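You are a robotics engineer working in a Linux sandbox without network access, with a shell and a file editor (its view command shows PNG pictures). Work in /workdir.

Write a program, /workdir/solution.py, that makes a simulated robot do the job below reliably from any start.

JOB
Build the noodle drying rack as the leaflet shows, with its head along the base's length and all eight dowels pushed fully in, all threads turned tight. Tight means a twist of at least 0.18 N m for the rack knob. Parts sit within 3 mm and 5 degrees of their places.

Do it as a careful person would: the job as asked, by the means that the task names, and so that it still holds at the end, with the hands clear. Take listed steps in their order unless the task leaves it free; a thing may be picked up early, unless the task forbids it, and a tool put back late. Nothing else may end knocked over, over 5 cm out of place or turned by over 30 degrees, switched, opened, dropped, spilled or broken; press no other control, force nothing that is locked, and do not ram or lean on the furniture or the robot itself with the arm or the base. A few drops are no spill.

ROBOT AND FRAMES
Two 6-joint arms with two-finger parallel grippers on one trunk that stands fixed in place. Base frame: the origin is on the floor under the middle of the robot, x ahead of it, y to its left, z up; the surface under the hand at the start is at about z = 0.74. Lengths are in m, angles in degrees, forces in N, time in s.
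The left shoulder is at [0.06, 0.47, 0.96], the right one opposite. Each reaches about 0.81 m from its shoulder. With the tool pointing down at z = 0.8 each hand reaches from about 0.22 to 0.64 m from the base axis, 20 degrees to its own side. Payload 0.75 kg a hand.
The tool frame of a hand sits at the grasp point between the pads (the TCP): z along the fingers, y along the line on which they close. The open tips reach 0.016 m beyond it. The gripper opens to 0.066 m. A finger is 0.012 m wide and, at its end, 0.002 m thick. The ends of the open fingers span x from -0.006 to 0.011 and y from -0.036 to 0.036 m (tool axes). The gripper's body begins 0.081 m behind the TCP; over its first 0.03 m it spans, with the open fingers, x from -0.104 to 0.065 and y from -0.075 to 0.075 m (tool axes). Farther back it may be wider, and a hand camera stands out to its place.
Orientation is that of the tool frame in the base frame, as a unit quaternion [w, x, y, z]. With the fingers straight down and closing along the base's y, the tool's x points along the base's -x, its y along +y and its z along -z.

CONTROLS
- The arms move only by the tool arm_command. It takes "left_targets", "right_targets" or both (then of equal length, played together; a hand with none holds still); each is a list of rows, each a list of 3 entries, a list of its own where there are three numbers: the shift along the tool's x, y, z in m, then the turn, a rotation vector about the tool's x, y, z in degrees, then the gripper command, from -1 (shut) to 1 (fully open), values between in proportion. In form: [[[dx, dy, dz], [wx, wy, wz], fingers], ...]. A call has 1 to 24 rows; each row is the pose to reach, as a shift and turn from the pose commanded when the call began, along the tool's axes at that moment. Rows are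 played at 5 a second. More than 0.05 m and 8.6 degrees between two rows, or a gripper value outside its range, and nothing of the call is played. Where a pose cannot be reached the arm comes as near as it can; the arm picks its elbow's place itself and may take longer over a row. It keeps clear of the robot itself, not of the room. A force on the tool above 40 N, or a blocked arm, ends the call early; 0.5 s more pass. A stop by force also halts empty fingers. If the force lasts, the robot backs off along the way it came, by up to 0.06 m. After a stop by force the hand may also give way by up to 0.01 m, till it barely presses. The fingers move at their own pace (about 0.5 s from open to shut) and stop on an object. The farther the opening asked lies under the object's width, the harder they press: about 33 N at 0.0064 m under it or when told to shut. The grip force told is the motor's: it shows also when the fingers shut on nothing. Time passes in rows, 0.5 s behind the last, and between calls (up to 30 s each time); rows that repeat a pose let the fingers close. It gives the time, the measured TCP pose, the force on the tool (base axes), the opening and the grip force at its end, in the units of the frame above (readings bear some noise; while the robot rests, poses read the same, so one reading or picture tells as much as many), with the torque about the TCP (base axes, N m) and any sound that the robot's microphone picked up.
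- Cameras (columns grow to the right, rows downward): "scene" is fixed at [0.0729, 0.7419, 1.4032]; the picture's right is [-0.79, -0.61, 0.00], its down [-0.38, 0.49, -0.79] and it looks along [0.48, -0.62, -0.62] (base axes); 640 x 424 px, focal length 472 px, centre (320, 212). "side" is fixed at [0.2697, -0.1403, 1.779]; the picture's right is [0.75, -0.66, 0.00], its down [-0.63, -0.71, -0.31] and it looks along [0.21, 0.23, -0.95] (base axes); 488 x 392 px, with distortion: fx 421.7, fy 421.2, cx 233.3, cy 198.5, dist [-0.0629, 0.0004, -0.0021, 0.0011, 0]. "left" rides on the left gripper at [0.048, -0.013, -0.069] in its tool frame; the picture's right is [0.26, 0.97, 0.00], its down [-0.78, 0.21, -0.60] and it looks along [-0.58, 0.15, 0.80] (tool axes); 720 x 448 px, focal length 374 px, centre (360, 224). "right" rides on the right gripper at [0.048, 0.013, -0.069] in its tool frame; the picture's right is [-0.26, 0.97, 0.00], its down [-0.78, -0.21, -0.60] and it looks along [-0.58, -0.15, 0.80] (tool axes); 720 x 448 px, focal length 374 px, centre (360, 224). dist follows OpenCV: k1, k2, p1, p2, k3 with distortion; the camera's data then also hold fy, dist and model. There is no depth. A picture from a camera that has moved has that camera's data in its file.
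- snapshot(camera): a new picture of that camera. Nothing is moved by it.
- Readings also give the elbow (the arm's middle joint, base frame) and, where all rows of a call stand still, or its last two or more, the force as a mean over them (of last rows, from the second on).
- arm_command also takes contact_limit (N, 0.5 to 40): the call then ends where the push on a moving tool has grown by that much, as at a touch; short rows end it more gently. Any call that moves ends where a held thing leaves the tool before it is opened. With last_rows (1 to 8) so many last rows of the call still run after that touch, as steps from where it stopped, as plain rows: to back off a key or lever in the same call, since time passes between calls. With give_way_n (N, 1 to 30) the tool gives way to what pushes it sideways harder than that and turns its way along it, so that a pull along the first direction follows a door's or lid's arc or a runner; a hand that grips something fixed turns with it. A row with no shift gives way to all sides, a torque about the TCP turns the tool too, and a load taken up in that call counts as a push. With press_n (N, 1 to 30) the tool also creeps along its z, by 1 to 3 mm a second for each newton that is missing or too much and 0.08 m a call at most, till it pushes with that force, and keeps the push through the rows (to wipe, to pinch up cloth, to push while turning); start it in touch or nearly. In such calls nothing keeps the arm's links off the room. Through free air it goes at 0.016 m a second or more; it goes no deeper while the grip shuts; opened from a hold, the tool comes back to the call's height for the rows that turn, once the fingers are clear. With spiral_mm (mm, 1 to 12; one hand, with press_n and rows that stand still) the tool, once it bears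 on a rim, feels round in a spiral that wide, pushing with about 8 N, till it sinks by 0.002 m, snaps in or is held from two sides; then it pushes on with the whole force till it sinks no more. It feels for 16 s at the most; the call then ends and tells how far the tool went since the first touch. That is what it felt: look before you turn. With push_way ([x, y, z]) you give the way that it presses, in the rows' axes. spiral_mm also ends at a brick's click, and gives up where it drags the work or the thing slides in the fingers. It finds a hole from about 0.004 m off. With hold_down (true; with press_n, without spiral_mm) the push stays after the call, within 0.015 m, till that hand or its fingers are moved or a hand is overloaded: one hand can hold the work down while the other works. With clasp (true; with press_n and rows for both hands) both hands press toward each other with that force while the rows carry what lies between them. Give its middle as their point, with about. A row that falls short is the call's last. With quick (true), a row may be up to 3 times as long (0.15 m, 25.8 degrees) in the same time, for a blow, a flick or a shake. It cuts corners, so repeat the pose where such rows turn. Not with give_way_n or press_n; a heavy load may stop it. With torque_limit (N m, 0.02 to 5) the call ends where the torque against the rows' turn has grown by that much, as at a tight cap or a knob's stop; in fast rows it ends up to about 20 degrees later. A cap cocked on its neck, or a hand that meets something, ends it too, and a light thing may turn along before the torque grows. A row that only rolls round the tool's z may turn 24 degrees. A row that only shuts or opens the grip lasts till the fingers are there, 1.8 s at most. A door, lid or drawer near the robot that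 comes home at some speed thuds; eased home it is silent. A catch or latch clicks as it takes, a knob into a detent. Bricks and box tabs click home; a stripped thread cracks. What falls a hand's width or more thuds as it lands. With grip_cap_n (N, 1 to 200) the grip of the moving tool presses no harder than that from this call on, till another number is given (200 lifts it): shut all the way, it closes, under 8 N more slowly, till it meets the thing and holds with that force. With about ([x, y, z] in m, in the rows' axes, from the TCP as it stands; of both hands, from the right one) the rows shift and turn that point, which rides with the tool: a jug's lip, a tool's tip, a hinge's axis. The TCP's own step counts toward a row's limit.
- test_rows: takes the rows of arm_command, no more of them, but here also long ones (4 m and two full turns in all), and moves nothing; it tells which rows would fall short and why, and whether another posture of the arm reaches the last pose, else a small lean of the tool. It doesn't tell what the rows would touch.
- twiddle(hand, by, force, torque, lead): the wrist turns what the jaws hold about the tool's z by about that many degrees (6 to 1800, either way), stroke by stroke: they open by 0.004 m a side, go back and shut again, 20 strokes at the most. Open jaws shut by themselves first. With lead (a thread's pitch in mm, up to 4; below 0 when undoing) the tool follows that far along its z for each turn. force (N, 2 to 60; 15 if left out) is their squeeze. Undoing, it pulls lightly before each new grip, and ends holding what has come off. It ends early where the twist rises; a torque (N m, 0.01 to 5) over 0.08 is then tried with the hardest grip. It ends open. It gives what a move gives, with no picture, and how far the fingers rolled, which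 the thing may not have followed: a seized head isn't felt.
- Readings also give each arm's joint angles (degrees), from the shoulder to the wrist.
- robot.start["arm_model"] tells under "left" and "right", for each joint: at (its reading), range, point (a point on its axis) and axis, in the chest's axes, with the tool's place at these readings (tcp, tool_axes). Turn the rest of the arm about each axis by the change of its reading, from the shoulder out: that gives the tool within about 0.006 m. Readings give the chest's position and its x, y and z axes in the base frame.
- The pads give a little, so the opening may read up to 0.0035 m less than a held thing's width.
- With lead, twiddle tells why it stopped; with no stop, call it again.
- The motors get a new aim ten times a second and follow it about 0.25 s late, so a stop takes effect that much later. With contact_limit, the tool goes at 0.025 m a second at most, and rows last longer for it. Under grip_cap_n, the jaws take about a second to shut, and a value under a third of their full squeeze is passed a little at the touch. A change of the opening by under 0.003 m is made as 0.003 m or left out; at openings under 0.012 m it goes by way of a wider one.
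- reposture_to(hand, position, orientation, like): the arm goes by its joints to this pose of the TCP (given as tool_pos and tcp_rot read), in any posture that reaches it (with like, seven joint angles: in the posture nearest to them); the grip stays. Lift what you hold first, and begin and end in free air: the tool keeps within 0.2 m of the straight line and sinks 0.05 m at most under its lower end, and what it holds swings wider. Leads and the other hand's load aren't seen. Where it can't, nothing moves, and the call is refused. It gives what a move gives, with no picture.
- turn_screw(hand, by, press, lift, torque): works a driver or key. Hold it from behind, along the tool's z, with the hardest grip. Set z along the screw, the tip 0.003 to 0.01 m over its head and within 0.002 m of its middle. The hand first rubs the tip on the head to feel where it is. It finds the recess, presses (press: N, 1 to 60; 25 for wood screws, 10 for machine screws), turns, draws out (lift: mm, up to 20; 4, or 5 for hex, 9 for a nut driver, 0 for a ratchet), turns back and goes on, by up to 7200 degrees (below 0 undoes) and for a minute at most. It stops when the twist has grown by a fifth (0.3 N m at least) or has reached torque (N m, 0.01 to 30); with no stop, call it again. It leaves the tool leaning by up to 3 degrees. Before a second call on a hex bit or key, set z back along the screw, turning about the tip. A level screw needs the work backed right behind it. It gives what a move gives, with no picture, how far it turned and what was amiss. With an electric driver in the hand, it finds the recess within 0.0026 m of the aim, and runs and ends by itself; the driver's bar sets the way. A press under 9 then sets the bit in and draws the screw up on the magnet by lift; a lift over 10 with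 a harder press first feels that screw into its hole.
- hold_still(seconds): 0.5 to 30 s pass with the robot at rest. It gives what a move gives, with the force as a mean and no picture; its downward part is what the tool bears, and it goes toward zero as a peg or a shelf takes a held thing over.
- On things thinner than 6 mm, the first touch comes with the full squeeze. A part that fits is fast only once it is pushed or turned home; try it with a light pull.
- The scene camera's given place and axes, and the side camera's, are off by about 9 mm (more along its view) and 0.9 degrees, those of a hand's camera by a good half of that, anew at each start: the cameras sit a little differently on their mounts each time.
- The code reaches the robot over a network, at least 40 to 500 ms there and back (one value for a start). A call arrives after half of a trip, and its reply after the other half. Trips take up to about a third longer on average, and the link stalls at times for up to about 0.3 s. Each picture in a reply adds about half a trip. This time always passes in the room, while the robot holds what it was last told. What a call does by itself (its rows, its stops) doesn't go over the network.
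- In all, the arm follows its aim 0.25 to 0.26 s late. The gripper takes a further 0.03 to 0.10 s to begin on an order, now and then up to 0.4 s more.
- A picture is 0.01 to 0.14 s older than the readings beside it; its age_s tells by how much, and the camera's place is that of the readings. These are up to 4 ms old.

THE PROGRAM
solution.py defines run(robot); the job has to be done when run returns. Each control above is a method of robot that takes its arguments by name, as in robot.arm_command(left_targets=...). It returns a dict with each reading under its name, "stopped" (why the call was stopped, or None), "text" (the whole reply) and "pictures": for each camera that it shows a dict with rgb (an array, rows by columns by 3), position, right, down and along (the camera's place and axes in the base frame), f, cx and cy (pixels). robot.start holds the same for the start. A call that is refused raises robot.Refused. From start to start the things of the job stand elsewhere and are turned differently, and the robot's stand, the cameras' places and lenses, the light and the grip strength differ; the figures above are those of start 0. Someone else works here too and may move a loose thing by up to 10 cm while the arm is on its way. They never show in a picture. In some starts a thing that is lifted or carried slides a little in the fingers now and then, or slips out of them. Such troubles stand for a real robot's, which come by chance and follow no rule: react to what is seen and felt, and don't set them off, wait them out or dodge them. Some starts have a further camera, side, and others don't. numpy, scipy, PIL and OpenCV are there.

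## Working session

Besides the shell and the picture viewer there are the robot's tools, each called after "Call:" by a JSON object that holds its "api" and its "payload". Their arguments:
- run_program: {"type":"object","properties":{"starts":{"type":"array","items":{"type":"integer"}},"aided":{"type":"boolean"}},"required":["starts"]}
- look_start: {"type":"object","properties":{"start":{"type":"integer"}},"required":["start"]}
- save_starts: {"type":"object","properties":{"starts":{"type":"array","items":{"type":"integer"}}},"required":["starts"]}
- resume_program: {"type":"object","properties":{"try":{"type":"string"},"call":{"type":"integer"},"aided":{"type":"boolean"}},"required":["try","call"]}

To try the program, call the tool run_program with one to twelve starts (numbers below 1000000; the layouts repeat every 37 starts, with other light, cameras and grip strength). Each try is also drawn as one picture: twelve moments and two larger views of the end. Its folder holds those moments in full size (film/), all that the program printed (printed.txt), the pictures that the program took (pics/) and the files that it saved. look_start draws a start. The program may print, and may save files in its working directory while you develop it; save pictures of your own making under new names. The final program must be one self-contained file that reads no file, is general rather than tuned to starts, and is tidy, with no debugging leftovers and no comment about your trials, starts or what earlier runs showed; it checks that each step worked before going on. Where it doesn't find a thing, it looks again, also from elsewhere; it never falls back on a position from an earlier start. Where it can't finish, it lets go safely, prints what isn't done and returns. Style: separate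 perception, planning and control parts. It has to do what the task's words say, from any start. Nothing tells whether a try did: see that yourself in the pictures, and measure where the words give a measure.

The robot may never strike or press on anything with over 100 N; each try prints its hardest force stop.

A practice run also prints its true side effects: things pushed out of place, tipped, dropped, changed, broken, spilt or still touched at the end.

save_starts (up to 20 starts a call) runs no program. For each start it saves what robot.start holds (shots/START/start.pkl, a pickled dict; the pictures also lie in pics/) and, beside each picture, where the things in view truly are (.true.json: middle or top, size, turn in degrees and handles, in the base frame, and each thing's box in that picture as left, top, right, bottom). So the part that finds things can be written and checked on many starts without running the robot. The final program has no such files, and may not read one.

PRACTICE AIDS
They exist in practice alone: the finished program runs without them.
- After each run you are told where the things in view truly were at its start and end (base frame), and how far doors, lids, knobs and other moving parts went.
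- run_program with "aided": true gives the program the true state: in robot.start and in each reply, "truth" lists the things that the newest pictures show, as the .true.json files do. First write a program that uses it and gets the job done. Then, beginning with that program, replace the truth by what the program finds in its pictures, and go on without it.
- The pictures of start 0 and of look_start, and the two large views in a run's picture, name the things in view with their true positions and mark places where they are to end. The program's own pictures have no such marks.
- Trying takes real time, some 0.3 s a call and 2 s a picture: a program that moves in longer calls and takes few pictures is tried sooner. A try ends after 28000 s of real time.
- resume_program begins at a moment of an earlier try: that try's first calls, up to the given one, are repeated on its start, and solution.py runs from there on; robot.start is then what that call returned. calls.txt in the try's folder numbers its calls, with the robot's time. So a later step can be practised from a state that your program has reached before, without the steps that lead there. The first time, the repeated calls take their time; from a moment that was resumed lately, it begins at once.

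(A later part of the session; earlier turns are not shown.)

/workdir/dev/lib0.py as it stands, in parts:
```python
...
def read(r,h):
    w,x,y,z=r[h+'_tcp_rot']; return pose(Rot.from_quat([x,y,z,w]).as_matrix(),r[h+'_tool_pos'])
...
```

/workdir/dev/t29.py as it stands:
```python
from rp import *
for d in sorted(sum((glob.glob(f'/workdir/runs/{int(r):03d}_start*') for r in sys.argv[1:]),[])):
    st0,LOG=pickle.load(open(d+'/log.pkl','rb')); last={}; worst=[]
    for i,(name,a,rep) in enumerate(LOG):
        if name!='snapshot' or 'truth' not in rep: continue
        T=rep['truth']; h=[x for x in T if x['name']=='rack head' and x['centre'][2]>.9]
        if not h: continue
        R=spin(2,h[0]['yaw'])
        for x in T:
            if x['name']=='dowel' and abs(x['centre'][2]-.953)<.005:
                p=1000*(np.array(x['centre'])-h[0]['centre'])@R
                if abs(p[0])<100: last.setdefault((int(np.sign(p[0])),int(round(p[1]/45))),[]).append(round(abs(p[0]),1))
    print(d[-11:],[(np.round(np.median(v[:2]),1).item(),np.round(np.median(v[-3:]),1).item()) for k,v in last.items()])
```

Call:
{"api": "run_program", "payload": {"starts": [91,95,97,161,24,25,26,27,28,29,30,31], "aided": true}}

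```text
start 91: the program ran to its end; ended at 1415 s after 664 calls; force stops 0; side effects: none; picture: runs/053_start91/film.png
truly, at the start (base frame, m): rack base middle [0.49, -0.05, 0.757], turned 6.0 degrees; rack post middle [0.357, 0.215, 0.755], turned 96.0 degrees; rack head middle [0.348, -0.332, 0.755], turned -9.0 degrees; dowel middle [0.446, 0.155, 0.764], turned -60.0 degrees; dowel middle [0.479, 0.174, 0.764], turned -60.0 degrees; dowel middle [0.512, 0.194, 0.764], turned -60.0 degrees; dowel middle [0.545, 0.213, 0.764], turned -60.0 degrees; dowel middle [0.46, -0.375, 0.764], turned -58.0 degrees; dowel middle [0.494, -0.354, 0.764], turned -58.0 degrees; dowel middle [0.526, -0.334, 0.764], turned -58.0 degrees; dowel middle [0.558, -0.314, 0.764], turned -58.0 degrees; rack knob middle [0.328, -0.162, 0.753], turned 27.0 degrees; dowel rest middle [0.509, -0.344, 0.751], turned -58.0 degrees; dowel rest middle [0.495, 0.183, 0.751], turned -60.0 degrees; leaflet middle [0.794, -0.212, 0.873], turned -109.0 degrees
truly, at the end (base frame, m): rack base middle [0.344, -0.047, 0.757], turned 73.0 degrees; rack post middle [0.344, -0.047, 0.865], turned -16.0 degrees; rack head middle [0.344, -0.047, 0.955], turned -107.0 degrees; dowel middle [0.454, 0.006, 0.953], turned -108.0 degrees; dowel middle [0.403, 0.022, 0.953], turned -107.0 degrees; dowel middle [0.334, 0.043, 0.953], turned -106.0 degrees; dowel middle [0.286, 0.058, 0.953], turned -109.0 degrees; dowel middle [0.236, -0.1, 0.953], turned 73.0 degrees; dowel middle [0.403, -0.152, 0.953], turned 72.0 degrees; dowel middle [0.353, -0.137, 0.953], turned 72.0 degrees; dowel middle [0.286, -0.116, 0.953], turned 73.0 degrees; rack knob middle [0.344, -0.047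, 0.983], turned -91.0 degrees; dowel rest middle [0.507, -0.346, 0.751], turned -58.0 degrees
calls 664 real 1436 the base within reach: a move was stopped: stopped in row 8 (right hand): the held thing l | The rack is built. |

start 95: the program ran to its end; ended at 1682 s after 769 calls; force stops 0; side effects: none; picture: runs/053_start95/film.png
truly, at the start (base frame, m): rack base middle [0.495, 0.031, 0.757], turned 178.0 degrees; rack post middle [0.351, 0.243, 0.755], turned 91.0 degrees; rack head middle [0.361, -0.3, 0.755], turned 19.0 degrees; dowel middle [0.496, 0.266, 0.764], turned -83.0 degrees; dowel middle [0.534, 0.27, 0.764], turned -83.0 degrees; dowel middle [0.572, 0.275, 0.764], turned -83.0 degrees; dowel middle [0.609, 0.28, 0.764], turned -83.0 degrees; dowel middle [0.568, -0.297, 0.764], turned -89.0 degrees; dowel middle [0.608, -0.296, 0.764], turned -89.0 degrees; dowel middle [0.646, -0.295, 0.764], turned -89.0 degrees; dowel middle [0.684, -0.294, 0.764], turned -89.0 degrees; rack knob middle [0.35, -0.043, 0.753], turned -94.0 degrees; dowel rest middle [0.552, 0.272, 0.751], turned -83.0 degrees
truly, at the end (base frame, m): rack base middle [0.412, -0.11, 0.757], turned 108.0 degrees; rack post middle [0.412, -0.11, 0.865], turned -71.0 degrees; rack head middle [0.412, -0.11, 0.955], turned -71.0 degrees; dowel middle [0.469, -0.003, 0.953], turned -72.0 degrees; dowel middle [0.418, -0.02, 0.953], turned -70.0 degrees; dowel middle [0.35, -0.043, 0.953], turned -70.0 degrees; dowel middle [0.303, -0.059, 0.953], turned -72.0 degrees; dowel middle [0.405, -0.2, 0.953], turned -71.0 degrees; dowel middle [0.355, -0.217, 0.953], turned -72.0 degrees; dowel middle [0.473, -0.178, 0.953], turned -71.0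 degrees; dowel middle [0.523, -0.161, 0.953], turned -71.0 degrees; rack knob middle [0.412, -0.11, 0.983], turned -51.0 degrees
calls 769 real 1667 the base within reach: a move was stopped: stopped in row 5 (right hand): the held thing l | dowel 4 into the left side: the dowel did not go into its hole | dowel 2 into the right side: the dowel did not go into its hole | dowel 2 into the right side: the dowel did not go into its hole | The rack is built. |

start 97: the program ran to its end; ended at 1472 s after 674 calls; force stops 0; side effects: none; picture: runs/053_start97/film.png
truly, at the start (base frame, m): rack base middle [0.535, 0.04, 0.757], turned -14.0 degrees; rack post middle [0.329, 0.269, 0.755], turned 78.0 degrees; rack head middle [0.296, -0.265, 0.755], turned 7.0 degrees; dowel middle [0.469, 0.292, 0.764], turned -99.0 degrees; dowel middle [0.506, 0.286, 0.764], turned -99.0 degrees; dowel middle [0.544, 0.28, 0.764], turned -99.0 degrees; dowel middle [0.581, 0.274, 0.764], turned -99.0 degrees; dowel middle [0.475, -0.199, 0.764], turned -90.0 degrees; dowel middle [0.514, -0.199, 0.764], turned -90.0 degrees; dowel middle [0.552, -0.199, 0.764], turned -90.0 degrees; dowel middle [0.59, -0.198, 0.764], turned -90.0 degrees; rack knob middle [0.372, 0.095, 0.753], turned 120.0 degrees; dowel rest middle [0.524, 0.283, 0.751], turned -99.0 degrees; dowel rest middle [0.532, -0.199, 0.751], turned -90.0 degrees
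truly, at the end (base frame, m): rack base middle [0.357, 0.031, 0.757], turned -81.0 degrees; rack post middle [0.357, 0.032, 0.865], turned -81.0 degrees; rack head middle [0.357, 0.032, 0.955], turned -81.0 degrees; dowel middle [0.43, 0.127, 0.953], turned -80.0 degrees; dowel middle [0.378, 0.119, 0.953], turned -80.0 degrees; dowel middle [0.307, 0.108, 0.953], turned -80.0 degrees; dowel middle [0.258, 0.1, 0.953], turned -82.0 degrees; dowel middle [0.283, -0.064, 0.953], turned -81.0 degrees; dowel middle [0.404, -0.045, 0.953], turned -82.0 degrees; dowel middle [0.334, -0.056, 0.953], turned -81.0 degrees; dowel middle [0.456, -0.037, 0.953], turned -82.0 degrees; rack knob middle [0.357, 0.032, 0.983], turned 105.0 degrees
calls 674 real 1450 the base within reach: a move was stopped: stopped in row 8 (left hand): the held thing le | The rack is built. |

start 161: the program ran to its end; ended at 1595 s after 698 calls; force stops 0; side effects: none; picture: runs/053_start161/film.png
truly, at the start (base frame, m): rack base middle [0.442, -0.042, 0.757], turned -177.0 degrees; rack post middle [0.298, 0.216, 0.755], turned 96.0 degrees; rack head middle [0.318, -0.368, 0.755], turned 172.0 degrees; dowel middle [0.396, 0.337, 0.764], turned -108.0 degrees; dowel middle [0.432, 0.326, 0.764], turned -108.0 degrees; dowel middle [0.469, 0.314, 0.764], turned -108.0 degrees; dowel middle [0.505, 0.302, 0.764], turned -108.0 degrees; dowel middle [0.449, -0.314, 0.764], turned -85.0 degrees; dowel middle [0.489, -0.311, 0.764], turned -85.0 degrees; dowel middle [0.527, -0.307, 0.764], turned -85.0 degrees; dowel middle [0.564, -0.304, 0.764], turned -85.0 degrees; rack knob middle [0.587, 0.009, 0.753], turned 81.0 degrees; dowel rest middle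 [0.507, -0.309, 0.751], turned -85.0 degrees; dowel rest middle [0.45, 0.32, 0.751], turned -108.0 degrees
truly, at the end (base frame, m): rack base middle [0.388, -0.105, 0.757], turned 121.0 degrees; rack post middle [0.388, -0.105, 0.865], turned -149.0 degrees; rack head middle [0.388, -0.105, 0.955], turned 121.0 degrees; dowel middle [0.421, 0.011, 0.953], turned -59.0 degrees; dowel middle [0.313, -0.053, 0.953], turned -58.0 degrees; dowel middle [0.271, -0.078, 0.953], turned -60.0 degrees; dowel middle [0.376, -0.015, 0.953], turned -59.0 degrees; dowel middle [0.506, -0.132, 0.953], turned -59.0 degrees; dowel middle [0.461, -0.159, 0.953], turned -60.0 degrees; dowel middle [0.355, -0.221, 0.953], turned -59.0 degrees; dowel middle [0.399, -0.195, 0.953], turned -60.0 degrees; rack knob middle [0.388, -0.105, 0.983], turned -51.0 degrees; dowel rest middle [0.451, 0.32, 0.751], turned -108.0 degrees
calls 698 real 1569 dowel 2 into the right side: the head is not where it was | The rack is built. |

start 24: the program ran to its end; ended at 1495 s after 670 calls; force stops 0; side effects: none; picture: runs/053_start24/film.png
truly, at the start (base frame, m): rack base middle [0.4, -0.033, 0.757], turned -6.0 degrees; rack post middle [0.312, 0.313, 0.755], turned 78.0 degrees; rack head middle [0.602, -0.03, 0.755], turned -169.0 degrees; dowel middle [0.469, 0.293, 0.764], turned -95.0 degrees; dowel middle [0.507, 0.29, 0.764], turned -95.0 degrees; dowel middle [0.545, 0.287, 0.764], turned -95.0 degrees; dowel middle [0.583, 0.284, 0.764], turned -95.0 degrees; dowel middle [0.307, -0.272, 0.764], turned -90.0 degrees; dowel middle [0.346, -0.272, 0.764], turned -90.0 degrees; dowel middle [0.384, -0.272, 0.764], turned -90.0 degrees;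 dowel middle [0.422, -0.272, 0.764], turned -90.0 degrees; rack knob middle [0.318, 0.145, 0.753], turned 125.0 degrees; dowel rest middle [0.365, -0.272, 0.751], turned -90.0 degrees; dowel rest middle [0.525, 0.289, 0.751], turned -95.0 degrees
truly, at the end (base frame, m): rack base middle [0.358, -0.046, 0.757], turned -60.0 degrees; rack post middle [0.358, -0.046, 0.865], turned -150.0 degrees; rack head middle [0.358, -0.046, 0.955], turned 120.0 degrees; dowel middle [0.392, 0.07, 0.953], turned -60.0 degrees; dowel middle [0.348, 0.045, 0.953], turned -61.0 degrees; dowel middle [0.24, -0.018, 0.953], turned -60.0 degrees; dowel middle [0.285, 0.008, 0.953], turned -60.0 degrees; dowel middle [0.475, -0.074, 0.953], turned -60.0 degrees; dowel middle [0.323, -0.162, 0.953], turned -60.0 degrees; dowel middle [0.369, -0.136, 0.953], turned -60.0 degrees; dowel middle [0.429, -0.101, 0.953], turned -61.0 degrees; rack knob middle [0.358, -0.046, 0.983], turned 114.0 degrees; dowel rest middle [0.364, -0.272, 0.751], turned -90.0 degrees
calls 670 real 1472 The rack is built. |

start 25: the program ran to its end; ended at 1720 s after 719 calls; force stops 0; side effects: none; picture: runs/053_start25/film.png
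truly, at the start (base frame, m): rack base middle [0.511, -0.094, 0.757], turned 112.0 degrees; rack post middle [0.449, 0.177, 0.755], turned 72.0 degrees; rack head middle [0.378, -0.485, 0.755], turned 16.0 degrees; dowel middle [0.554, 0.234, 0.764], turned -108.0 degrees; dowel middle [0.59, 0.222, 0.764], turned -108.0 degrees; dowel middle [0.626, 0.21, 0.764], turned -108.0 degrees; dowel middle [0.662, 0.199, 0.764], turned -108.0 degrees; dowel middle [0.498, -0.355, 0.764], turned -87.0 degrees; dowel middle [0.537, -0.353, 0.764], turned -87.0 degrees; dowel middle [0.575, -0.351, 0.764], turned -87.0 degrees; dowel middle [0.613, -0.35, 0.764], turned -87.0 degrees; rack knob middle [0.322, 0.096, 0.753], turned 90.0 degrees
truly, at the end (base frame, m): rack base middle [0.406, -0.11, 0.757], turned 106.0 degrees; rack post middle [0.407, -0.11, 0.865], turned -73.0 degrees; rack head middle [0.406, -0.11, 0.955], turned -73.0 degrees; dowel middle [0.417, -0.021, 0.953], turned -73.0 degrees; dowel middle [0.3, -0.055, 0.953], turned -75.0 degrees; dowel middle [0.349, -0.041, 0.953], turned -74.0 degrees; dowel middle [0.465, -0.006, 0.953], turned -72.0 degrees; dowel middle [0.346, -0.215, 0.953], turned -73.0 degrees; dowel middle [0.396, -0.2, 0.953], turned -73.0 degrees; dowel middle [0.464, -0.18, 0.953], turned -74.0 degrees; dowel middle [0.516, -0.165, 0.953], turned -73.0 degrees; rack knob middle [0.407, -0.11, 0.983], turned -38.0 degrees
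calls 719 real 1707 the post into the base: the post seems to have been moved | dowel 4 into the right side: the dowel did not go into its hole | dowel 4 into the right side: the dowel did not go into its hole | The rack is built. |

start 26: the program ran to its end; ended at 1416 s after 699 calls; force stops 0; side effects: none; picture: runs/053_start26/film.png
truly, at the start (base frame, m): rack base middle [0.502, 0.046, 0.757], turned -113.0 degrees; rack post middle [0.32, 0.323, 0.755], turned 73.0 degrees; rack head middle [0.334, -0.21, 0.755], turned 166.0 degrees; dowel middle [0.503, 0.298, 0.764], turned -67.0 degrees; dowel middle [0.538, 0.313, 0.764], turned -67.0 degrees; dowel middle [0.573, 0.327, 0.764], turned -67.0 degrees; dowel middle [0.608, 0.342, 0.764], turned -67.0 degrees; dowel middle [0.452, -0.216, 0.764], turned -82.0 degrees; dowel middle [0.491, -0.211, 0.764], turned -82.0 degrees; dowel middle [0.529, -0.205, 0.764], turned -82.0 degrees; dowel middle [0.566, -0.2, 0.764], turned -82.0 degrees; rack knob middle [0.302, -0.022, 0.753], turned -6.0 degrees; dowel rest middle [0.509, -0.208, 0.751], turned -82.0 degrees; dowel rest middle [0.555, 0.32, 0.751], turned -67.0 degrees
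truly, at the end (base frame, m): rack base middle [0.346, -0.013, 0.757], turned -90.0 degrees; rack post middle [0.347, -0.013, 0.865], turned 0.0 degrees; rack head middle [0.347, -0.013, 0.955], turned 90.0 degrees; dowel middle [0.435, 0.07, 0.953], turned -90.0 degrees; dowel middle [0.311, 0.07, 0.953], turned -91.0 degrees; dowel middle [0.382, 0.07, 0.953], turned -90.0 degrees; dowel middle [0.26, 0.071, 0.953], turned -91.0 degrees; dowel middle [0.259, -0.096, 0.953], turned -90.0 degrees; dowel middle [0.433, -0.096, 0.953], turned -91.0 degrees; dowel middle [0.38, -0.096, 0.953], turned -92.0 degrees; dowel middle [0.31, -0.096, 0.953], turned -90.0 degrees; rack knob middle [0.347, -0.013, 0.983], turned 110.0 degrees
calls 699 real 1416 dowel 4 into the left side: the dowel did not go into its hole | The rack is built. |

start 27: the program ran to its end; ended at 1543 s after 701 calls; force stops 0; side effects: none; picture: runs/053_start27/film.png
truly, at the start (base frame, m): rack base middle [0.528, -0.065, 0.757], turned -4.0 degrees; rack post middle [0.392, 0.238, 0.755], turned 107.0 degrees; rack head middle [0.341, -0.261, 0.755], turned -6.0 degrees; dowel middle [0.483, 0.186, 0.764], turned -86.0 degrees; dowel middle [0.521, 0.189, 0.764], turned -86.0 degrees; dowel middle [0.559, 0.191, 0.764], turned -86.0 degrees; dowel middle [0.597, 0.194, 0.764], turned -86.0 degrees; dowel middle [0.56, -0.333, 0.764], turned -116.0 degrees; dowel middle [0.596, -0.35, 0.764], turned -116.0 degrees; dowel middle [0.63, -0.367, 0.764], turned -116.0 degrees; dowel middle [0.664, -0.384, 0.764], turned -116.0 degrees; rack knob middle [0.494, -0.208, 0.753], turned 80.0 degrees; dowel rest middle [0.539, 0.19, 0.751], turned -86.0 degrees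; dowel rest middle [0.612, -0.358, 0.751], turned -116.0 degrees
truly, at the end (base frame, m): rack base middle [0.403, -0.104, 0.757], turned -71.0 degrees; rack post middle [0.403, -0.104, 0.865], turned 19.0 degrees; rack head middle [0.403, -0.104, 0.955], turned -71.0 degrees; dowel middle [0.295, -0.053, 0.953], turned -73.0 degrees; dowel middle [0.345, -0.036, 0.953], turned -73.0 degrees; dowel middle [0.411, -0.014, 0.953], turned -71.0 degrees; dowel middle [0.462, 0.003, 0.953], turned -73.0 degrees; dowel middle [0.347, -0.211, 0.953], turned -71.0 degrees; dowel middle [0.465, -0.171, 0.953], turned -71.0 degrees; dowel middle [0.512, -0.155, 0.953], turned -73.0 degrees; dowel middle [0.396, -0.194, 0.953], turned -71.0 degrees; rack knob middle [0.403, -0.104, 0.983], turned 93.0 degrees
calls 701 real 1468 The rack is built. |

start 28: the program ran to its end; ended at 1365 s after 659 calls; force stops 0; side effects: none; picture: runs/053_start28/film.png
truly, at the start (base frame, m): rack base middle [0.494, 0.019, 0.757], turned 6.0 degrees; rack post middle [0.331, 0.22, 0.755], turned 92.0 degrees; rack head middle [0.325, -0.309, 0.755], turned -171.0 degrees; dowel middle [0.39, 0.33, 0.764], turned -94.0 degrees; dowel middle [0.428, 0.328, 0.764], turned -94.0 degrees; dowel middle [0.466, 0.325, 0.764], turned -94.0 degrees; dowel middle [0.504, 0.323, 0.764], turned -94.0 degrees; dowel middle [0.449, -0.289, 0.764], turned -105.0 degrees; dowel middle [0.488, -0.3, 0.764], turned -105.0 degrees; dowel middle [0.524, -0.31, 0.764], turned -105.0 degrees; dowel middle [0.561, -0.32, 0.764], turned -105.0 degrees; rack knob middle [0.362, -0.142, 0.753], turned -115.0 degrees; dowel rest middle [0.446, 0.327, 0.751], turned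 -94.0 degrees
truly, at the end (base frame, m): rack base middle [0.346, -0.062, 0.757], turned 77.0 degrees; rack post middle [0.346, -0.062, 0.865], turned -13.0 degrees; rack head middle [0.346, -0.062, 0.955], turned 77.0 degrees; dowel middle [0.4, 0.011, 0.953], turned -103.0 degrees; dowel middle [0.449, -0.001, 0.953], turned -102.0 degrees; dowel middle [0.332, 0.027, 0.953], turned -105.0 degrees; dowel middle [0.28, 0.039, 0.953], turned -104.0 degrees; dowel middle [0.293, -0.135, 0.953], turned -102.0 degrees; dowel middle [0.242, -0.123, 0.953], turned -103.0 degrees; dowel middle [0.363, -0.151, 0.953], turned -102.0 degrees; dowel middle [0.414, -0.163, 0.953], turned -102.0 degrees; rack knob middle [0.346, -0.062, 0.983], turned -74.0 degrees; dowel rest middle [0.447, 0.327, 0.751], turned -94.0 degrees
calls 659 real 1375 The rack is built. |

start 29: the program ran to its end; ended at 1453 s after 693 calls; force stops 0; side effects: none; picture: runs/053_start29/film.png
truly, at the start (base frame, m): rack base middle [0.431, 0.003, 0.757], turned 82.0 degrees; rack post middle [0.325, 0.314, 0.755], turned 86.0 degrees; rack head middle [0.339, -0.39, 0.755], turned 167.0 degrees; dowel middle [0.4, 0.287, 0.764], turned -106.0 degrees; dowel middle [0.437, 0.276, 0.764], turned -106.0 degrees; dowel middle [0.473, 0.266, 0.764], turned -106.0 degrees; dowel middle [0.51, 0.255, 0.764], turned -106.0 degrees; dowel middle [0.458, -0.287, 0.764], turned -76.0 degrees; dowel middle [0.497, -0.277, 0.764], turned -76.0 degrees; dowel middle [0.533, -0.268, 0.764], turned -76.0 degrees; dowel middle [0.57, -0.26, 0.764], turned -76.0 degrees; rack knob middle [0.508, -0.132, 0.753], turned -109.0 degrees; dowel rest middle [0.454, 0.271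, 0.751], turned -106.0 degrees; dowel rest middle [0.514, -0.273, 0.751], turned -76.0 degrees
truly, at the end (base frame, m): rack base middle [0.344, -0.056, 0.757], turned 81.0 degrees; rack post middle [0.344, -0.056, 0.865], turned -99.0 degrees; rack head middle [0.344, -0.056, 0.955], turned 80.0 degrees; dowel middle [0.273, 0.04, 0.953], turned -101.0 degrees; dowel middle [0.323, 0.032, 0.953], turned -100.0 degrees; dowel middle [0.395, 0.02, 0.953], turned -101.0 degrees; dowel middle [0.445, 0.011, 0.953], turned -100.0 degrees; dowel middle [0.245, -0.124, 0.953], turned -99.0 degrees; dowel middle [0.294, -0.132, 0.953], turned -100.0 degrees; dowel middle [0.365, -0.144, 0.953], turned -100.0 degrees; dowel middle [0.416, -0.153, 0.953], turned -100.0 degrees; rack knob middle [0.344, -0.056, 0.983], turned -73.0 degrees
calls 693 real 1448 the head onto the post: the post seems to have been moved | The rack is built. |

start 30: the program ran to its end; ended at 1544 s after 726 calls; force stops 0; side effects: none; picture: runs/053_start30/film.png
truly, at the start (base frame, m): rack base middle [0.589, -0.032, 0.757], turned 179.0 degrees; rack post middle [0.317, 0.132, 0.755], turned 91.0 degrees; rack head middle [0.367, -0.346, 0.755], turned 159.0 degrees; dowel middle [0.486, 0.246, 0.764], turned -92.0 degrees; dowel middle [0.524, 0.245, 0.764], turned -92.0 degrees; dowel middle [0.562, 0.243, 0.764], turned -92.0 degrees; dowel middle [0.6, 0.242, 0.764], turned -92.0 degrees; dowel middle [0.529, -0.259, 0.764], turned -104.0 degrees; dowel middle [0.568, -0.269, 0.764], turned -104.0 degrees; dowel middle [0.605, -0.278, 0.764], turned -104.0 degrees; dowel middle [0.642, -0.287, 0.764], turned -104.0 degrees; rack knob middle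 [0.411, -0.077, 0.753], turned 17.0 degrees; dowel rest middle [0.586, -0.273, 0.751], turned -104.0 degrees; dowel rest middle [0.542, 0.244, 0.751], turned -92.0 degrees
truly, at the end (base frame, m): rack base middle [0.382, -0.061, 0.757], turned -102.0 degrees; rack post middle [0.382, -0.061, 0.865], turned 168.0 degrees; rack head middle [0.382, -0.061, 0.955], turned 78.0 degrees; dowel middle [0.484, 0.001, 0.953], turned -101.0 degrees; dowel middle [0.437, 0.012, 0.953], turned -104.0 degrees; dowel middle [0.314, 0.039, 0.953], turned -102.0 degrees; dowel middle [0.365, 0.028, 0.953], turned -103.0 degrees; dowel middle [0.449, -0.161, 0.953], turned -103.0 degrees; dowel middle [0.4, -0.15, 0.953], turned -102.0 degrees; dowel middle [0.328, -0.134, 0.953], turned -103.0 degrees; dowel middle [0.279, -0.124, 0.953], turned -102.0 degrees; rack knob middle [0.382, -0.061, 0.983], turned 3.0 degrees
calls 726 real 1518 the base within reach: a move was stopped: stopped in row 13 (right hand): the held thing  | dowel 1 into the left side: the dowel did not go into its hole | The rack is built. |

start 31: the program ran to its end; ended at 1454 s after 687 calls; force stops 0; side effects: none; picture: runs/053_start31/film.png
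truly, at the start (base frame, m): rack base middle [0.519, 0.03, 0.757], turned 99.0 degrees; rack post middle [0.375, 0.219, 0.755], turned 90.0 degrees; rack head middle [0.351, -0.251, 0.755], turned -154.0 degrees; dowel middle [0.476, 0.22, 0.764], turned -85.0 degrees; dowel middle [0.513, 0.224, 0.764], turned -85.0 degrees; dowel middle [0.551, 0.227, 0.764], turned -85.0 degrees; dowel middle [0.589, 0.23, 0.764], turned -85.0 degrees; dowel middle [0.513, -0.307, 0.764], turned -119.0 degrees; dowel middle [0.547, -0.327, 0.764], turned -119.0 degrees; dowel middle [0.581, -0.345, 0.764], turned -119.0 degrees; dowel middle [0.614, -0.363, 0.764], turned -119.0 degrees; rack knob middle [0.318, 0.199, 0.753], turned 104.0 degrees; dowel rest middle [0.531, 0.225, 0.751], turned -85.0 degrees; dowel rest middle [0.563, -0.335, 0.751], turned -119.0 degrees
truly, at the end (base frame, m): rack base middle [0.396, -0.11, 0.757], turned 111.0 degrees; rack post middle [0.396, -0.11, 0.865], turned -69.0 degrees; rack head middle [0.396, -0.11, 0.955], turned -70.0 degrees; dowel middle [0.449, -0.002, 0.953], turned -69.0 degrees; dowel middle [0.4, -0.02, 0.953], turned -68.0 degrees; dowel middle [0.335, -0.044, 0.953], turned -71.0 degrees; dowel middle [0.286, -0.062, 0.953], turned -70.0 degrees; dowel middle [0.343, -0.218, 0.953], turned -69.0 degrees; dowel middle [0.393, -0.2, 0.953], turned -68.0 degrees; dowel middle [0.459, -0.175, 0.953], turned -70.0 degrees; dowel middle [0.507, -0.158, 0.953], turned -70.0 degrees; rack knob middle [0.396, -0.11, 0.983], turned -66.0 degrees
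calls 687 real 1493 the post into the base: the base is not where it was | dowel 2 into the left side: the dowel did not go into its hole | dowel 3 into the left side: the dowel did not go into its hole | The rack is built. |
```

```bash
cd /workdir/dev; export OMP_NUM_THREADS=1; cp old/final_052.py ../solution.py; cat src/*.py | cmp - ../solution.py && echo "solution.py = src"; python t29.py 53; for s in 91 95 97 30; do echo "--- $s"; grep -B2 -A7 "STOP.*left the" ../runs/053_start$s/out.txt | grep -v "jump\|TEXT" | cut -c1-190; done
```

```text
solution.py = src
53_start161 [(81.9, 83.4), (83.0, 83.2), (83.3, 83.3), (82.4, 82.4), (81.9, 82.4), (82.8, 82.8), (84.4, 83.9), (83.9, 83.9)]
053_start24 [(83.6, 83.2), (83.6, 83.3), (82.9, 83.8), (83.5, 83.5), (82.5, 83.0), (82.9, 83.4), (82.8, 83.1), (82.7, 82.7)]
053_start25 [(82.1, 83.6), (83.0, 82.7), (82.5, 81.9), (83.4, 82.2), (83.2, 82.9), (83.2, 83.1), (84.0, 83.9), (84.8, 84.8)]
053_start26 [(84.0, 84.0), (83.0, 83.0), (83.0, 83.0), (83.5, 83.0), (83.5, 83.0), (82.7, 83.0), (82.4, 83.0), (83.0, 83.0)]
053_start27 [(83.4, 83.4), (82.6, 83.2), (82.8, 82.5), (82.9, 82.0), (83.2, 82.9), (83.1, 82.8), (83.5, 83.5), (83.7, 83.7)]
053_start28 [(83.7, 83.6), (83.0, 83.6), (83.2, 83.3), (82.9, 82.6), (82.6, 82.8), (82.9, 83.1), (82.7, 82.9), (83.1, 83.1)]
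053_start29 [(83.2, 82.2), (83.0, 83.0), (82.5, 83.7), (83.5, 83.5), (83.3, 84.2), (83.5, 83.5), (83.5, 83.0), (83.0, 83.0)]
053_start30 [(83.6, 83.7), (83.1, 83.5), (82.9, 82.8), (83.9, 81.9), (83.8, 83.0), (83.3, 82.6), (82.9, 83.3), (83.9, 83.9)]
053_start31 [(82.7, 82.7), (82.6, 82.9), (84.1, 83.2), (83.0, 83.4), (83.0, 83.4), (82.5, 83.5), (82.6, 82.6), (83.1, 83.1)]
053_start91 [(83.5, 83.5), (83.4, 83.1), (83.2, 83.2), (84.4, 82.8), (82.2, 82.3), (83.2, 82.9), (82.8, 83.4), (83.2, 83.2)]
053_start95 [(82.8, 83.7), (83.2, 83.5), (83.1, 83.1), (82.9, 82.6), (84.1, 82.6), (82.8, 82.8), (83.2, 84.2), (84.4, 84.4)]
053_start97 [(82.4, 82.6), (82.8, 82.9), (83.1, 82.6), (84.2, 82.4), (82.9, 83.2), (84.3, 83.3), (83.6, 83.4), (83.6, 83.6)]
--- 91
   [110] measure post 99/106x4/7 d=[-0.2  1.5 -0.3] 0.3deg base 31/31x18/18 d=[-0.2  1.6 -1.1] 0.2deg relerr [ 0.3  0.2 -0.8]
   [119] STOP a move was stopped: stopped in row 8 (right hand): the held thing left the tool; the commanded pose is now the measured one
   [129] measure base 292/304x135/137 d=[-1.8 -0.3  1.5] 0.9deg post 38/38x0/0 d=[-1.  -1.2  1.2] 0.7deg relerr [ 0.3 -0.  -0.4]
the base within reach: a move was stopped: stopped in row 8 (right hand): the held thing left the tool; the commanded pose is now the measured one
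   [134] measure post 66/66x7/7 d=[1.7 1.2 0.6] 0.2deg base 60/60x30/30 d=[-0.3  1.  -0.4] 0.4deg relerr [-2.  -0.2 -1. ]
   drag end [ 2.92 -1.01  0.84] [('rack base', [0.344, -0.047, 0.757], 73.0, 0), ('rack post', [0.344, -0.047, 0.865], -16.0, 0)]
--- 95
   [124] measure post 51/62x5/7 d=[0.6 1.  1. ] 0.4deg base 21/21x9/9 d=[ 0.1 -0.2 -0.2] 0.4deg relerr [-0.7 -2.6 -1.2]
   [133] STOP a move was stopped: stopped in row 5 (right hand): the held thing left the tool; the commanded pose is now the measured one
   [143] measure base 277/278x143/143 d=[0.  0.5 1. ] 1.1deg post 101/104x25/25 d=[-1.8  0.2  0.9] 1.4deg relerr [ 0.2 -0.2 -0.1]
the base within reach: a move was stopped: stopped in row 5 (right hand): the held thing left the tool; the commanded pose is now the measured one
   [147] measure post 56/63x6/7 d=[-0.3 -0.1  0.7] 0.1deg base 46/46x19/19 d=[ 0.4 -0.4  0.3] 0.3deg relerr [ 0.7 -0.2 -0.4]
   drag end [0.56 0.44 0.48] [('rack base', [0.412, -0.11, 0.757], 109.0, 0), ('rack post', [0.412, -0.111, 0.865], -72.0, 0)]
--- 97
   [106] measure post 101/104x4/7 d=[-2.6 -1.5 -1.3] 1.5deg base 22/22x12/12 d=[-1.1 -3.2 -2.3] 1.2deg relerr [ 1.1  0.1 -1. ]
   [114] STOP a move was stopped: stopped in row 8 (left hand): the held thing left the tool; the commanded pose is now the measured one
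   [125] measure base 278/291x128/136 d=[-1.6 -1.1  2.2] 3.2deg post 118/118x7/7 d=[-1.4 -1.4  2.8] 4.6deg relerr [-1.   0.4  0.6]
the base within reach: a move was stopped: stopped in row 8 (left hand): the held thing left the tool; the commanded pose is now the measured one
   [129] measure post 57/65x3/7 d=[-0.4 -0.2  0.7] 0.6deg base 53/53x30/30 d=[ 0.3 -1.3  0.9] 0.2deg relerr [ 0.7 -1.1  0.3]
   drag end [ 1.09 -0.9   0.89] [('rack base', [0.357, 0.031, 0.757], -81.0, 0), ('rack post', [0.356, 0.032, 0.865], -82.0, 1)]
--- 30
   [120] measure post 97/108x7/7 d=[2.3 0.2 0.7] 0.2deg base 37/38x21/22 d=[0.8 0.7 0.6] 0.2deg relerr [-1.3  0.5 -0. ]
   [128] STOP a move was stopped: stopped in row 13 (right hand): the held thing left the tool; the commanded pose is now the measured one
   [138] measure base 311/353x138/179 d=[ 0.   6.7 -0.7] 8.4deg post 157/164x19/20 d=[-0.5  7.1 -0.2] 6.9deg relerr [ 0.3 -0.4  0.5]
the base within reach: a move was stopped: stopped in row 13 (right hand): the held thing left the tool; the commanded pose is now the measured one
   [144] measure post 104/109x5/7 d=[1.8 0.3 1.3] 0.9deg base 64/64x31/31 d=[0.5 0.5 0.8] 0.1deg relerr [-1.3  0.2 -0.5]
   drag end [2.42 0.17 1.5 ] [('rack base', [0.382, -0.061, 0.757], -102.0, 0), ('rack post', [0.382, -0.061, 0.865], 169.0, 0)]
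```

```bash
cd /workdir/dev; echo "--- 161"; grep -B8 -A8 "head is not where" ../runs/053_start161/out.txt | grep -v jump | cut -c1-200; echo "--- 31"; grep -B4 -A4 "base is not where" ../runs/053_start31/out.txt | cut -c1-200; cat t21.py t31.py
```

```text
--- 161
   [527] measure dowel 57/57x7/7 d=[-0.3 -1.  -0.8] 0.1deg
   [519-529] take dowel right cost 0.0 gap 0.0108
   [534] measure head 129/136x67/69 d=[-0.1 -0.3  0.7] 0.4deg dowel 74/80x4/5 d=[ 1.  -0.1 -0.7] 0.3deg relerr [ 2.5 -3.4 -0.2]
   [529-534] present [43.62  1.07]
   [536] measure head 87/94x26/31 d=[-0.3 -0.3  0.2] 0.2deg
   [545-546] advance want 18 got [18.37  1.38]
   [554] press 18.2 | 3:3.7 3:9.0 3:14.4 3:14.8 6:14.9 9:15.0 12:15.3 12:14.2 | drift [2.2 1.3 1.4]
   [561] measure head 28/82x18/52 d=[-0.8 -1.1 -0.3] 0.1deg
dowel 2 into the right side: the head is not where it was
   [589] find_missing: still {} [('head', 0.387, -0.106, 0.955, 31), ('base', 0.387, -0.106, 0.757, 31), ('post', 0.387, -0.106, 0.865, 30), ('knob', 0.387, -0.106, 0.983, 31), ('dowel', 0.269, -0.079
   [591] measure head 57/61x12/12 d=[-0.5 -0.2  0.3] 0.1deg
   [589-591] check_dowel True 0.0
== 13 dowel 3 into the right side call 591 t=1357.5 real 1349
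   [593] measure dowel 65/65x10/10 d=[-0.8 -1.6  0.6] 0.2deg dowel rest 64/72x29/37 d=[ 0.  -0.7  0.7] 0.3deg
   [595] measure dowel 61/65x2/6 d=[-0.9 -0.8 -0.2] 0.1deg
   [598] measure dowel 49/50x0/0 d=[-0.2 -0.9 -1.2] 0.1deg
   [591-600] take dowel right cost 0.1 gap 0.0103
--- 31
   [67] jump [ 33.  29.  93. -33.   7.  -7.] [ 32.  29.  89. -41.  -7.   5.] off [ 0.2  0.5  1.1  0.9  0.7 -0.9] 1.1
   [71] jump [ 28.  16. 108. -33.   9.  43.] [ 34.  23. 108. -37.  -6.  49.] off [-0.1  0.1 -0.1  1.1  0.7 -1. ] 1.1
   [75] jump [ 37.  35.  99. -21.  -6.  15.] [ 32.  37.  86.  11.   9. -38.] off [ 0.2  0.3  0.8 -0.7  0.   0.9] 1.4
   [77] measure base 89/190x32/89 d=[-0.7 -0.5  0.2] 0.2deg post 218/238x17/21 d=[ 0.1  0.4 -0.2] 0.3deg relerr [1.3 1.  0.5]
the post into the base: the base is not where it was
   [79] jump [ 15.  21.  91. -40.  -7.  24.] [ 12.  12.  93. -33.   7.  19.] off [ 0.1  2.7 -0.1  1.8 -0.2 -1.9] 1.1
   [86] find_missing: still {} [('base', 0.496, -0.029, 0.757, 10)]
   [88] jump [ 17.  16.  92. -31.   6.  19.] [ 21.  21.  89. -36.  -6.  23.] off [-0.1  0.3  1.  -2.4  1.   2.5] 1.0
   [92] jump [ 52.  27. 106. -48.   9.  42.] [ 45.  28. 108. -51.  -5.  41.] off [ 0.2  0.1 -0.1 -0.   0.3  0.2] 1.0
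from rp import *
r=sys.argv[1]; st0,LOG=pickle.load(open(rundir(r)+'/log.pkl','rb')); side=sys.argv[2]
for i in range(int(sys.argv[3]),int(sys.argv[4])):
    name,a,rep=LOG[i]
    tr=[(x['name'][5:],x['centre'],x['yaw'],x.get('tilt')) for x in rep.get('truth',[]) if x['name'] in sys.argv[5:]]
    print(i+1,name[:5],[k[0]+str(len(v)) for k,v in a.items() if 'targets' in k] or a.get('camera',''),rep.get('t'),rep.get(side+'_tool_pos'),rep.get(side+'_contact_force'),rep.get(side+'_joint angles'),rep.get('stopped') or '',tr if name=='snapshot' else '')
from rp import *
ims=[];L=[]
for a in sys.argv[1:]:
    r,n=a.rsplit(':',1)
    W,V,th,H=load(r,n); B=measure(W,V,th,H)
    for v in V:
        ims.append(gam(draw(v,B,W.scenery(th)+H,scale=1),.8)); L.append(f'{a} {v.arm.side}')
    print(a,[(b.shape.name,b.matched,b.shown,sum(b.crosswise),len(b.crosswise)) for b in B])
mont(ims,'/workdir/v/m.jpg',2,1,L)
```

```bash
cd /workdir; cmp solution.py dev/old/final_052.py && echo same; cat dev/src/*.py | cmp - solution.py && echo same_src; wc solution.py; python -c "import ast;ast.parse(open('solution.py').read())"; grep -n "open(\|pickle\|truth\|np.load\|imread\|imwrite" solution.py | head; cat dev/chk.py; head -30 dev/end052.txt
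```

```text
same
same_src
  2491  14446 119688 solution.py
"""Checks true end states copied from a run_program reply: name, base, post, head, 8 dowels, knob."""
import sys, numpy as np
for line in open(sys.argv[1]):
    name, *rest = line.split('|')
    v = [np.array(r.split(), float) for r in rest]
    base, post, head, *dowels, knob = v
    a = np.radians(head[3]); x = np.array([np.cos(a), np.sin(a)]); y = np.array([-x[1], x[0]])
    D = np.array([d[:2] - head[:2] for d in dowels]) * 1000
    w = lambda t, p: (t + p / 2) % p - p / 2
    depth, along = np.abs(D @ x), np.abs(D @ y)
    print(name, 'head-base yaw %+.0f' % w(head[3] - base[3], 180), 'off %.0f mm' % (1000 * max(np.linalg.norm(p[:2] - base[:2]) for p in (post, head, knob))),
          'z', post[2], head[2], knob[2], set(d[2] for d in dowels), 'depth %.1f..%.1f' % (depth.min(), depth.max()),
          'along err %.1f' % np.abs(np.where(along > 60, along - 88, along - 36)).max(), 'dowel yaw %.0f' % max(abs(w(d[3] - head[3], 180)) for d in dowels), 'n', len(dowels))
124|.373 -.11 .757 116|.374 -.109 .865 0|.374 -.11 .955 116|.415 .004 .953 -63|.367 -.02 .953 -62|.303 -.052 .953 -62|.259 -.073 .953 -65|.332 -.223 .953 -64|.378 -.2 .953 -64|.489 -.145 .953 -64|.442 -.169 .953 -64|.374 -.109 .983 0
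161|.389 -.106 .757 122|.389 -.106 .865 0|.389 -.106 .955 121|.42 .01 .953 -58|.375 -.017 .953 -57|.272 -.08 .953 -60|.314 -.054 .953 -58|.508 -.131 .953 -58|.463 -.159 .953 -59|.4 -.197 .953 -60|.357 -.223 .953 -59|.389 -.106 .983 0
88|.386 -.063 .757 -82|.386 -.063 .865 0|.386 -.063 .955 98|.461 .032 .953 -82|.408 .025 .953 -80|.338 .014 .953 -81|.287 .007 .953 -82|.433 -.14 .953 -82|.362 -.15 .953 -81|.311 -.158 .953 -81|.484 -.132 .953 -82|.386 -.063 .983 0
89|.437 -.106 .757 96|.437 -.106 .865 0|.437 -.106 .955 96|.34 -.033 .953 -83|.392 -.027 .953 -83|.462 -.019 .953 -82|.517 -.013 .953 -85|.359 -.198 .953 -84|.411 -.192 .953 -83|.483 -.184 .953 -83|.533 -.179 .953 -84|.437 -.106 .983 0
90|.406 -.082 .757 -69|.406 -.082 .865 0|.406 -.082 .955 111|.296 -.035 .953 -71|.344 -.017 .953 -71|.411 .009 .953 -70|.461 .028 .953 -71|.354 -.191 .953 -69|.403 -.172 .953 -68|.469 -.147 .953 -69|.516 -.129 .953 -70|.406 -.082 .983 0
91|.346 -.049 .757 72|.346 -.049 .865 0|.346 -.049 .955 -108|.454 .004 .953 -106|.405 .02 .953 -107|.336 .042 .953 -107|.289 .057 .953 -109|.286 -.117 .953 72|.237 -.101 .953 72|.404 -.154 .953 72|.355 -.139 .953 72|.346 -.049 .983 0
92|.375 -.113 .757 -65|.375 -.113 .865 0|.375 -.113 .955 116|.37 -.023 .953 -64|.307 -.053 .953 -64|.26 -.076 .953 -65|.42 .001 .953 -66|.331 -.226 .953 -64|.49 -.15 .953 -65|.378 -.203 .953 -64|.443 -.172 .953 -64|.375 -.113 .983 0
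93|.351 -.069 .757 94|.351 -.069 .865 0|.351 -.069 .955 -87|.31 .012 .953 -87|.26 .009 .953 -88|.384 .016 .953 -88|.433 .019 .953 -86|.392 -.15 .953 93|.443 -.147 .953 -87|.27 -.157 .953 95|.321 -.154 .953 94|.351 -.069 .983 0
94|.37 -.089 .757 111|.37 -.089 .865 0|.37 -.089 .955 -69|.421 .02 .953 -68|.373 .001 .953 -68|.259 -.042 .953 -70|.307 -.024 .953 -70|.32 -.197 .953 113|.366 -.179 .953 111|.433 -.154 .953 110|.481 -.135 .953 110|.37 -.089 .983 0
95|.41 -.111 .757 109|.41 -.111 .865 0|.41 -.112 .955 109|.301 -.06 .953 -72|.417 -.021 .953 -71|.35 -.044 .953 -71|.468 -.004 .953 -72|.354 -.218 .953 -71|.473 -.178 .953 -70|.519 -.163 .953 -73|.403 -.202 .953 -71|.41 -.111 .983 0
96|.368 -.095 .757 115|.368 -.095 .865 0|.368 -.095 .955 -66|.302 -.034 .953 -66|.368 -.004 .953 113|.414 .016 .953 -66|.254 -.055 .953 114|.482 -.135 .953 -66|.369 -.186 .953 -66|.435 -.156 .953 -65|.321 -.207 .953 -66|.368 -.095 .983 0
97|.344 -.035 .757 -91|.344 -.035 .865 0|.343 -.035 .955 -90|.434 .048 .953 -92|.309 .048 .953 -91|.38 .048 .953 -90|.256 .049 .953 -90|.255 -.117 .953 -91|.308 -.118 .953 -89|.377 -.118 .953 -92|.429 -.119 .953 -92|.344 -.035 .983 0
```

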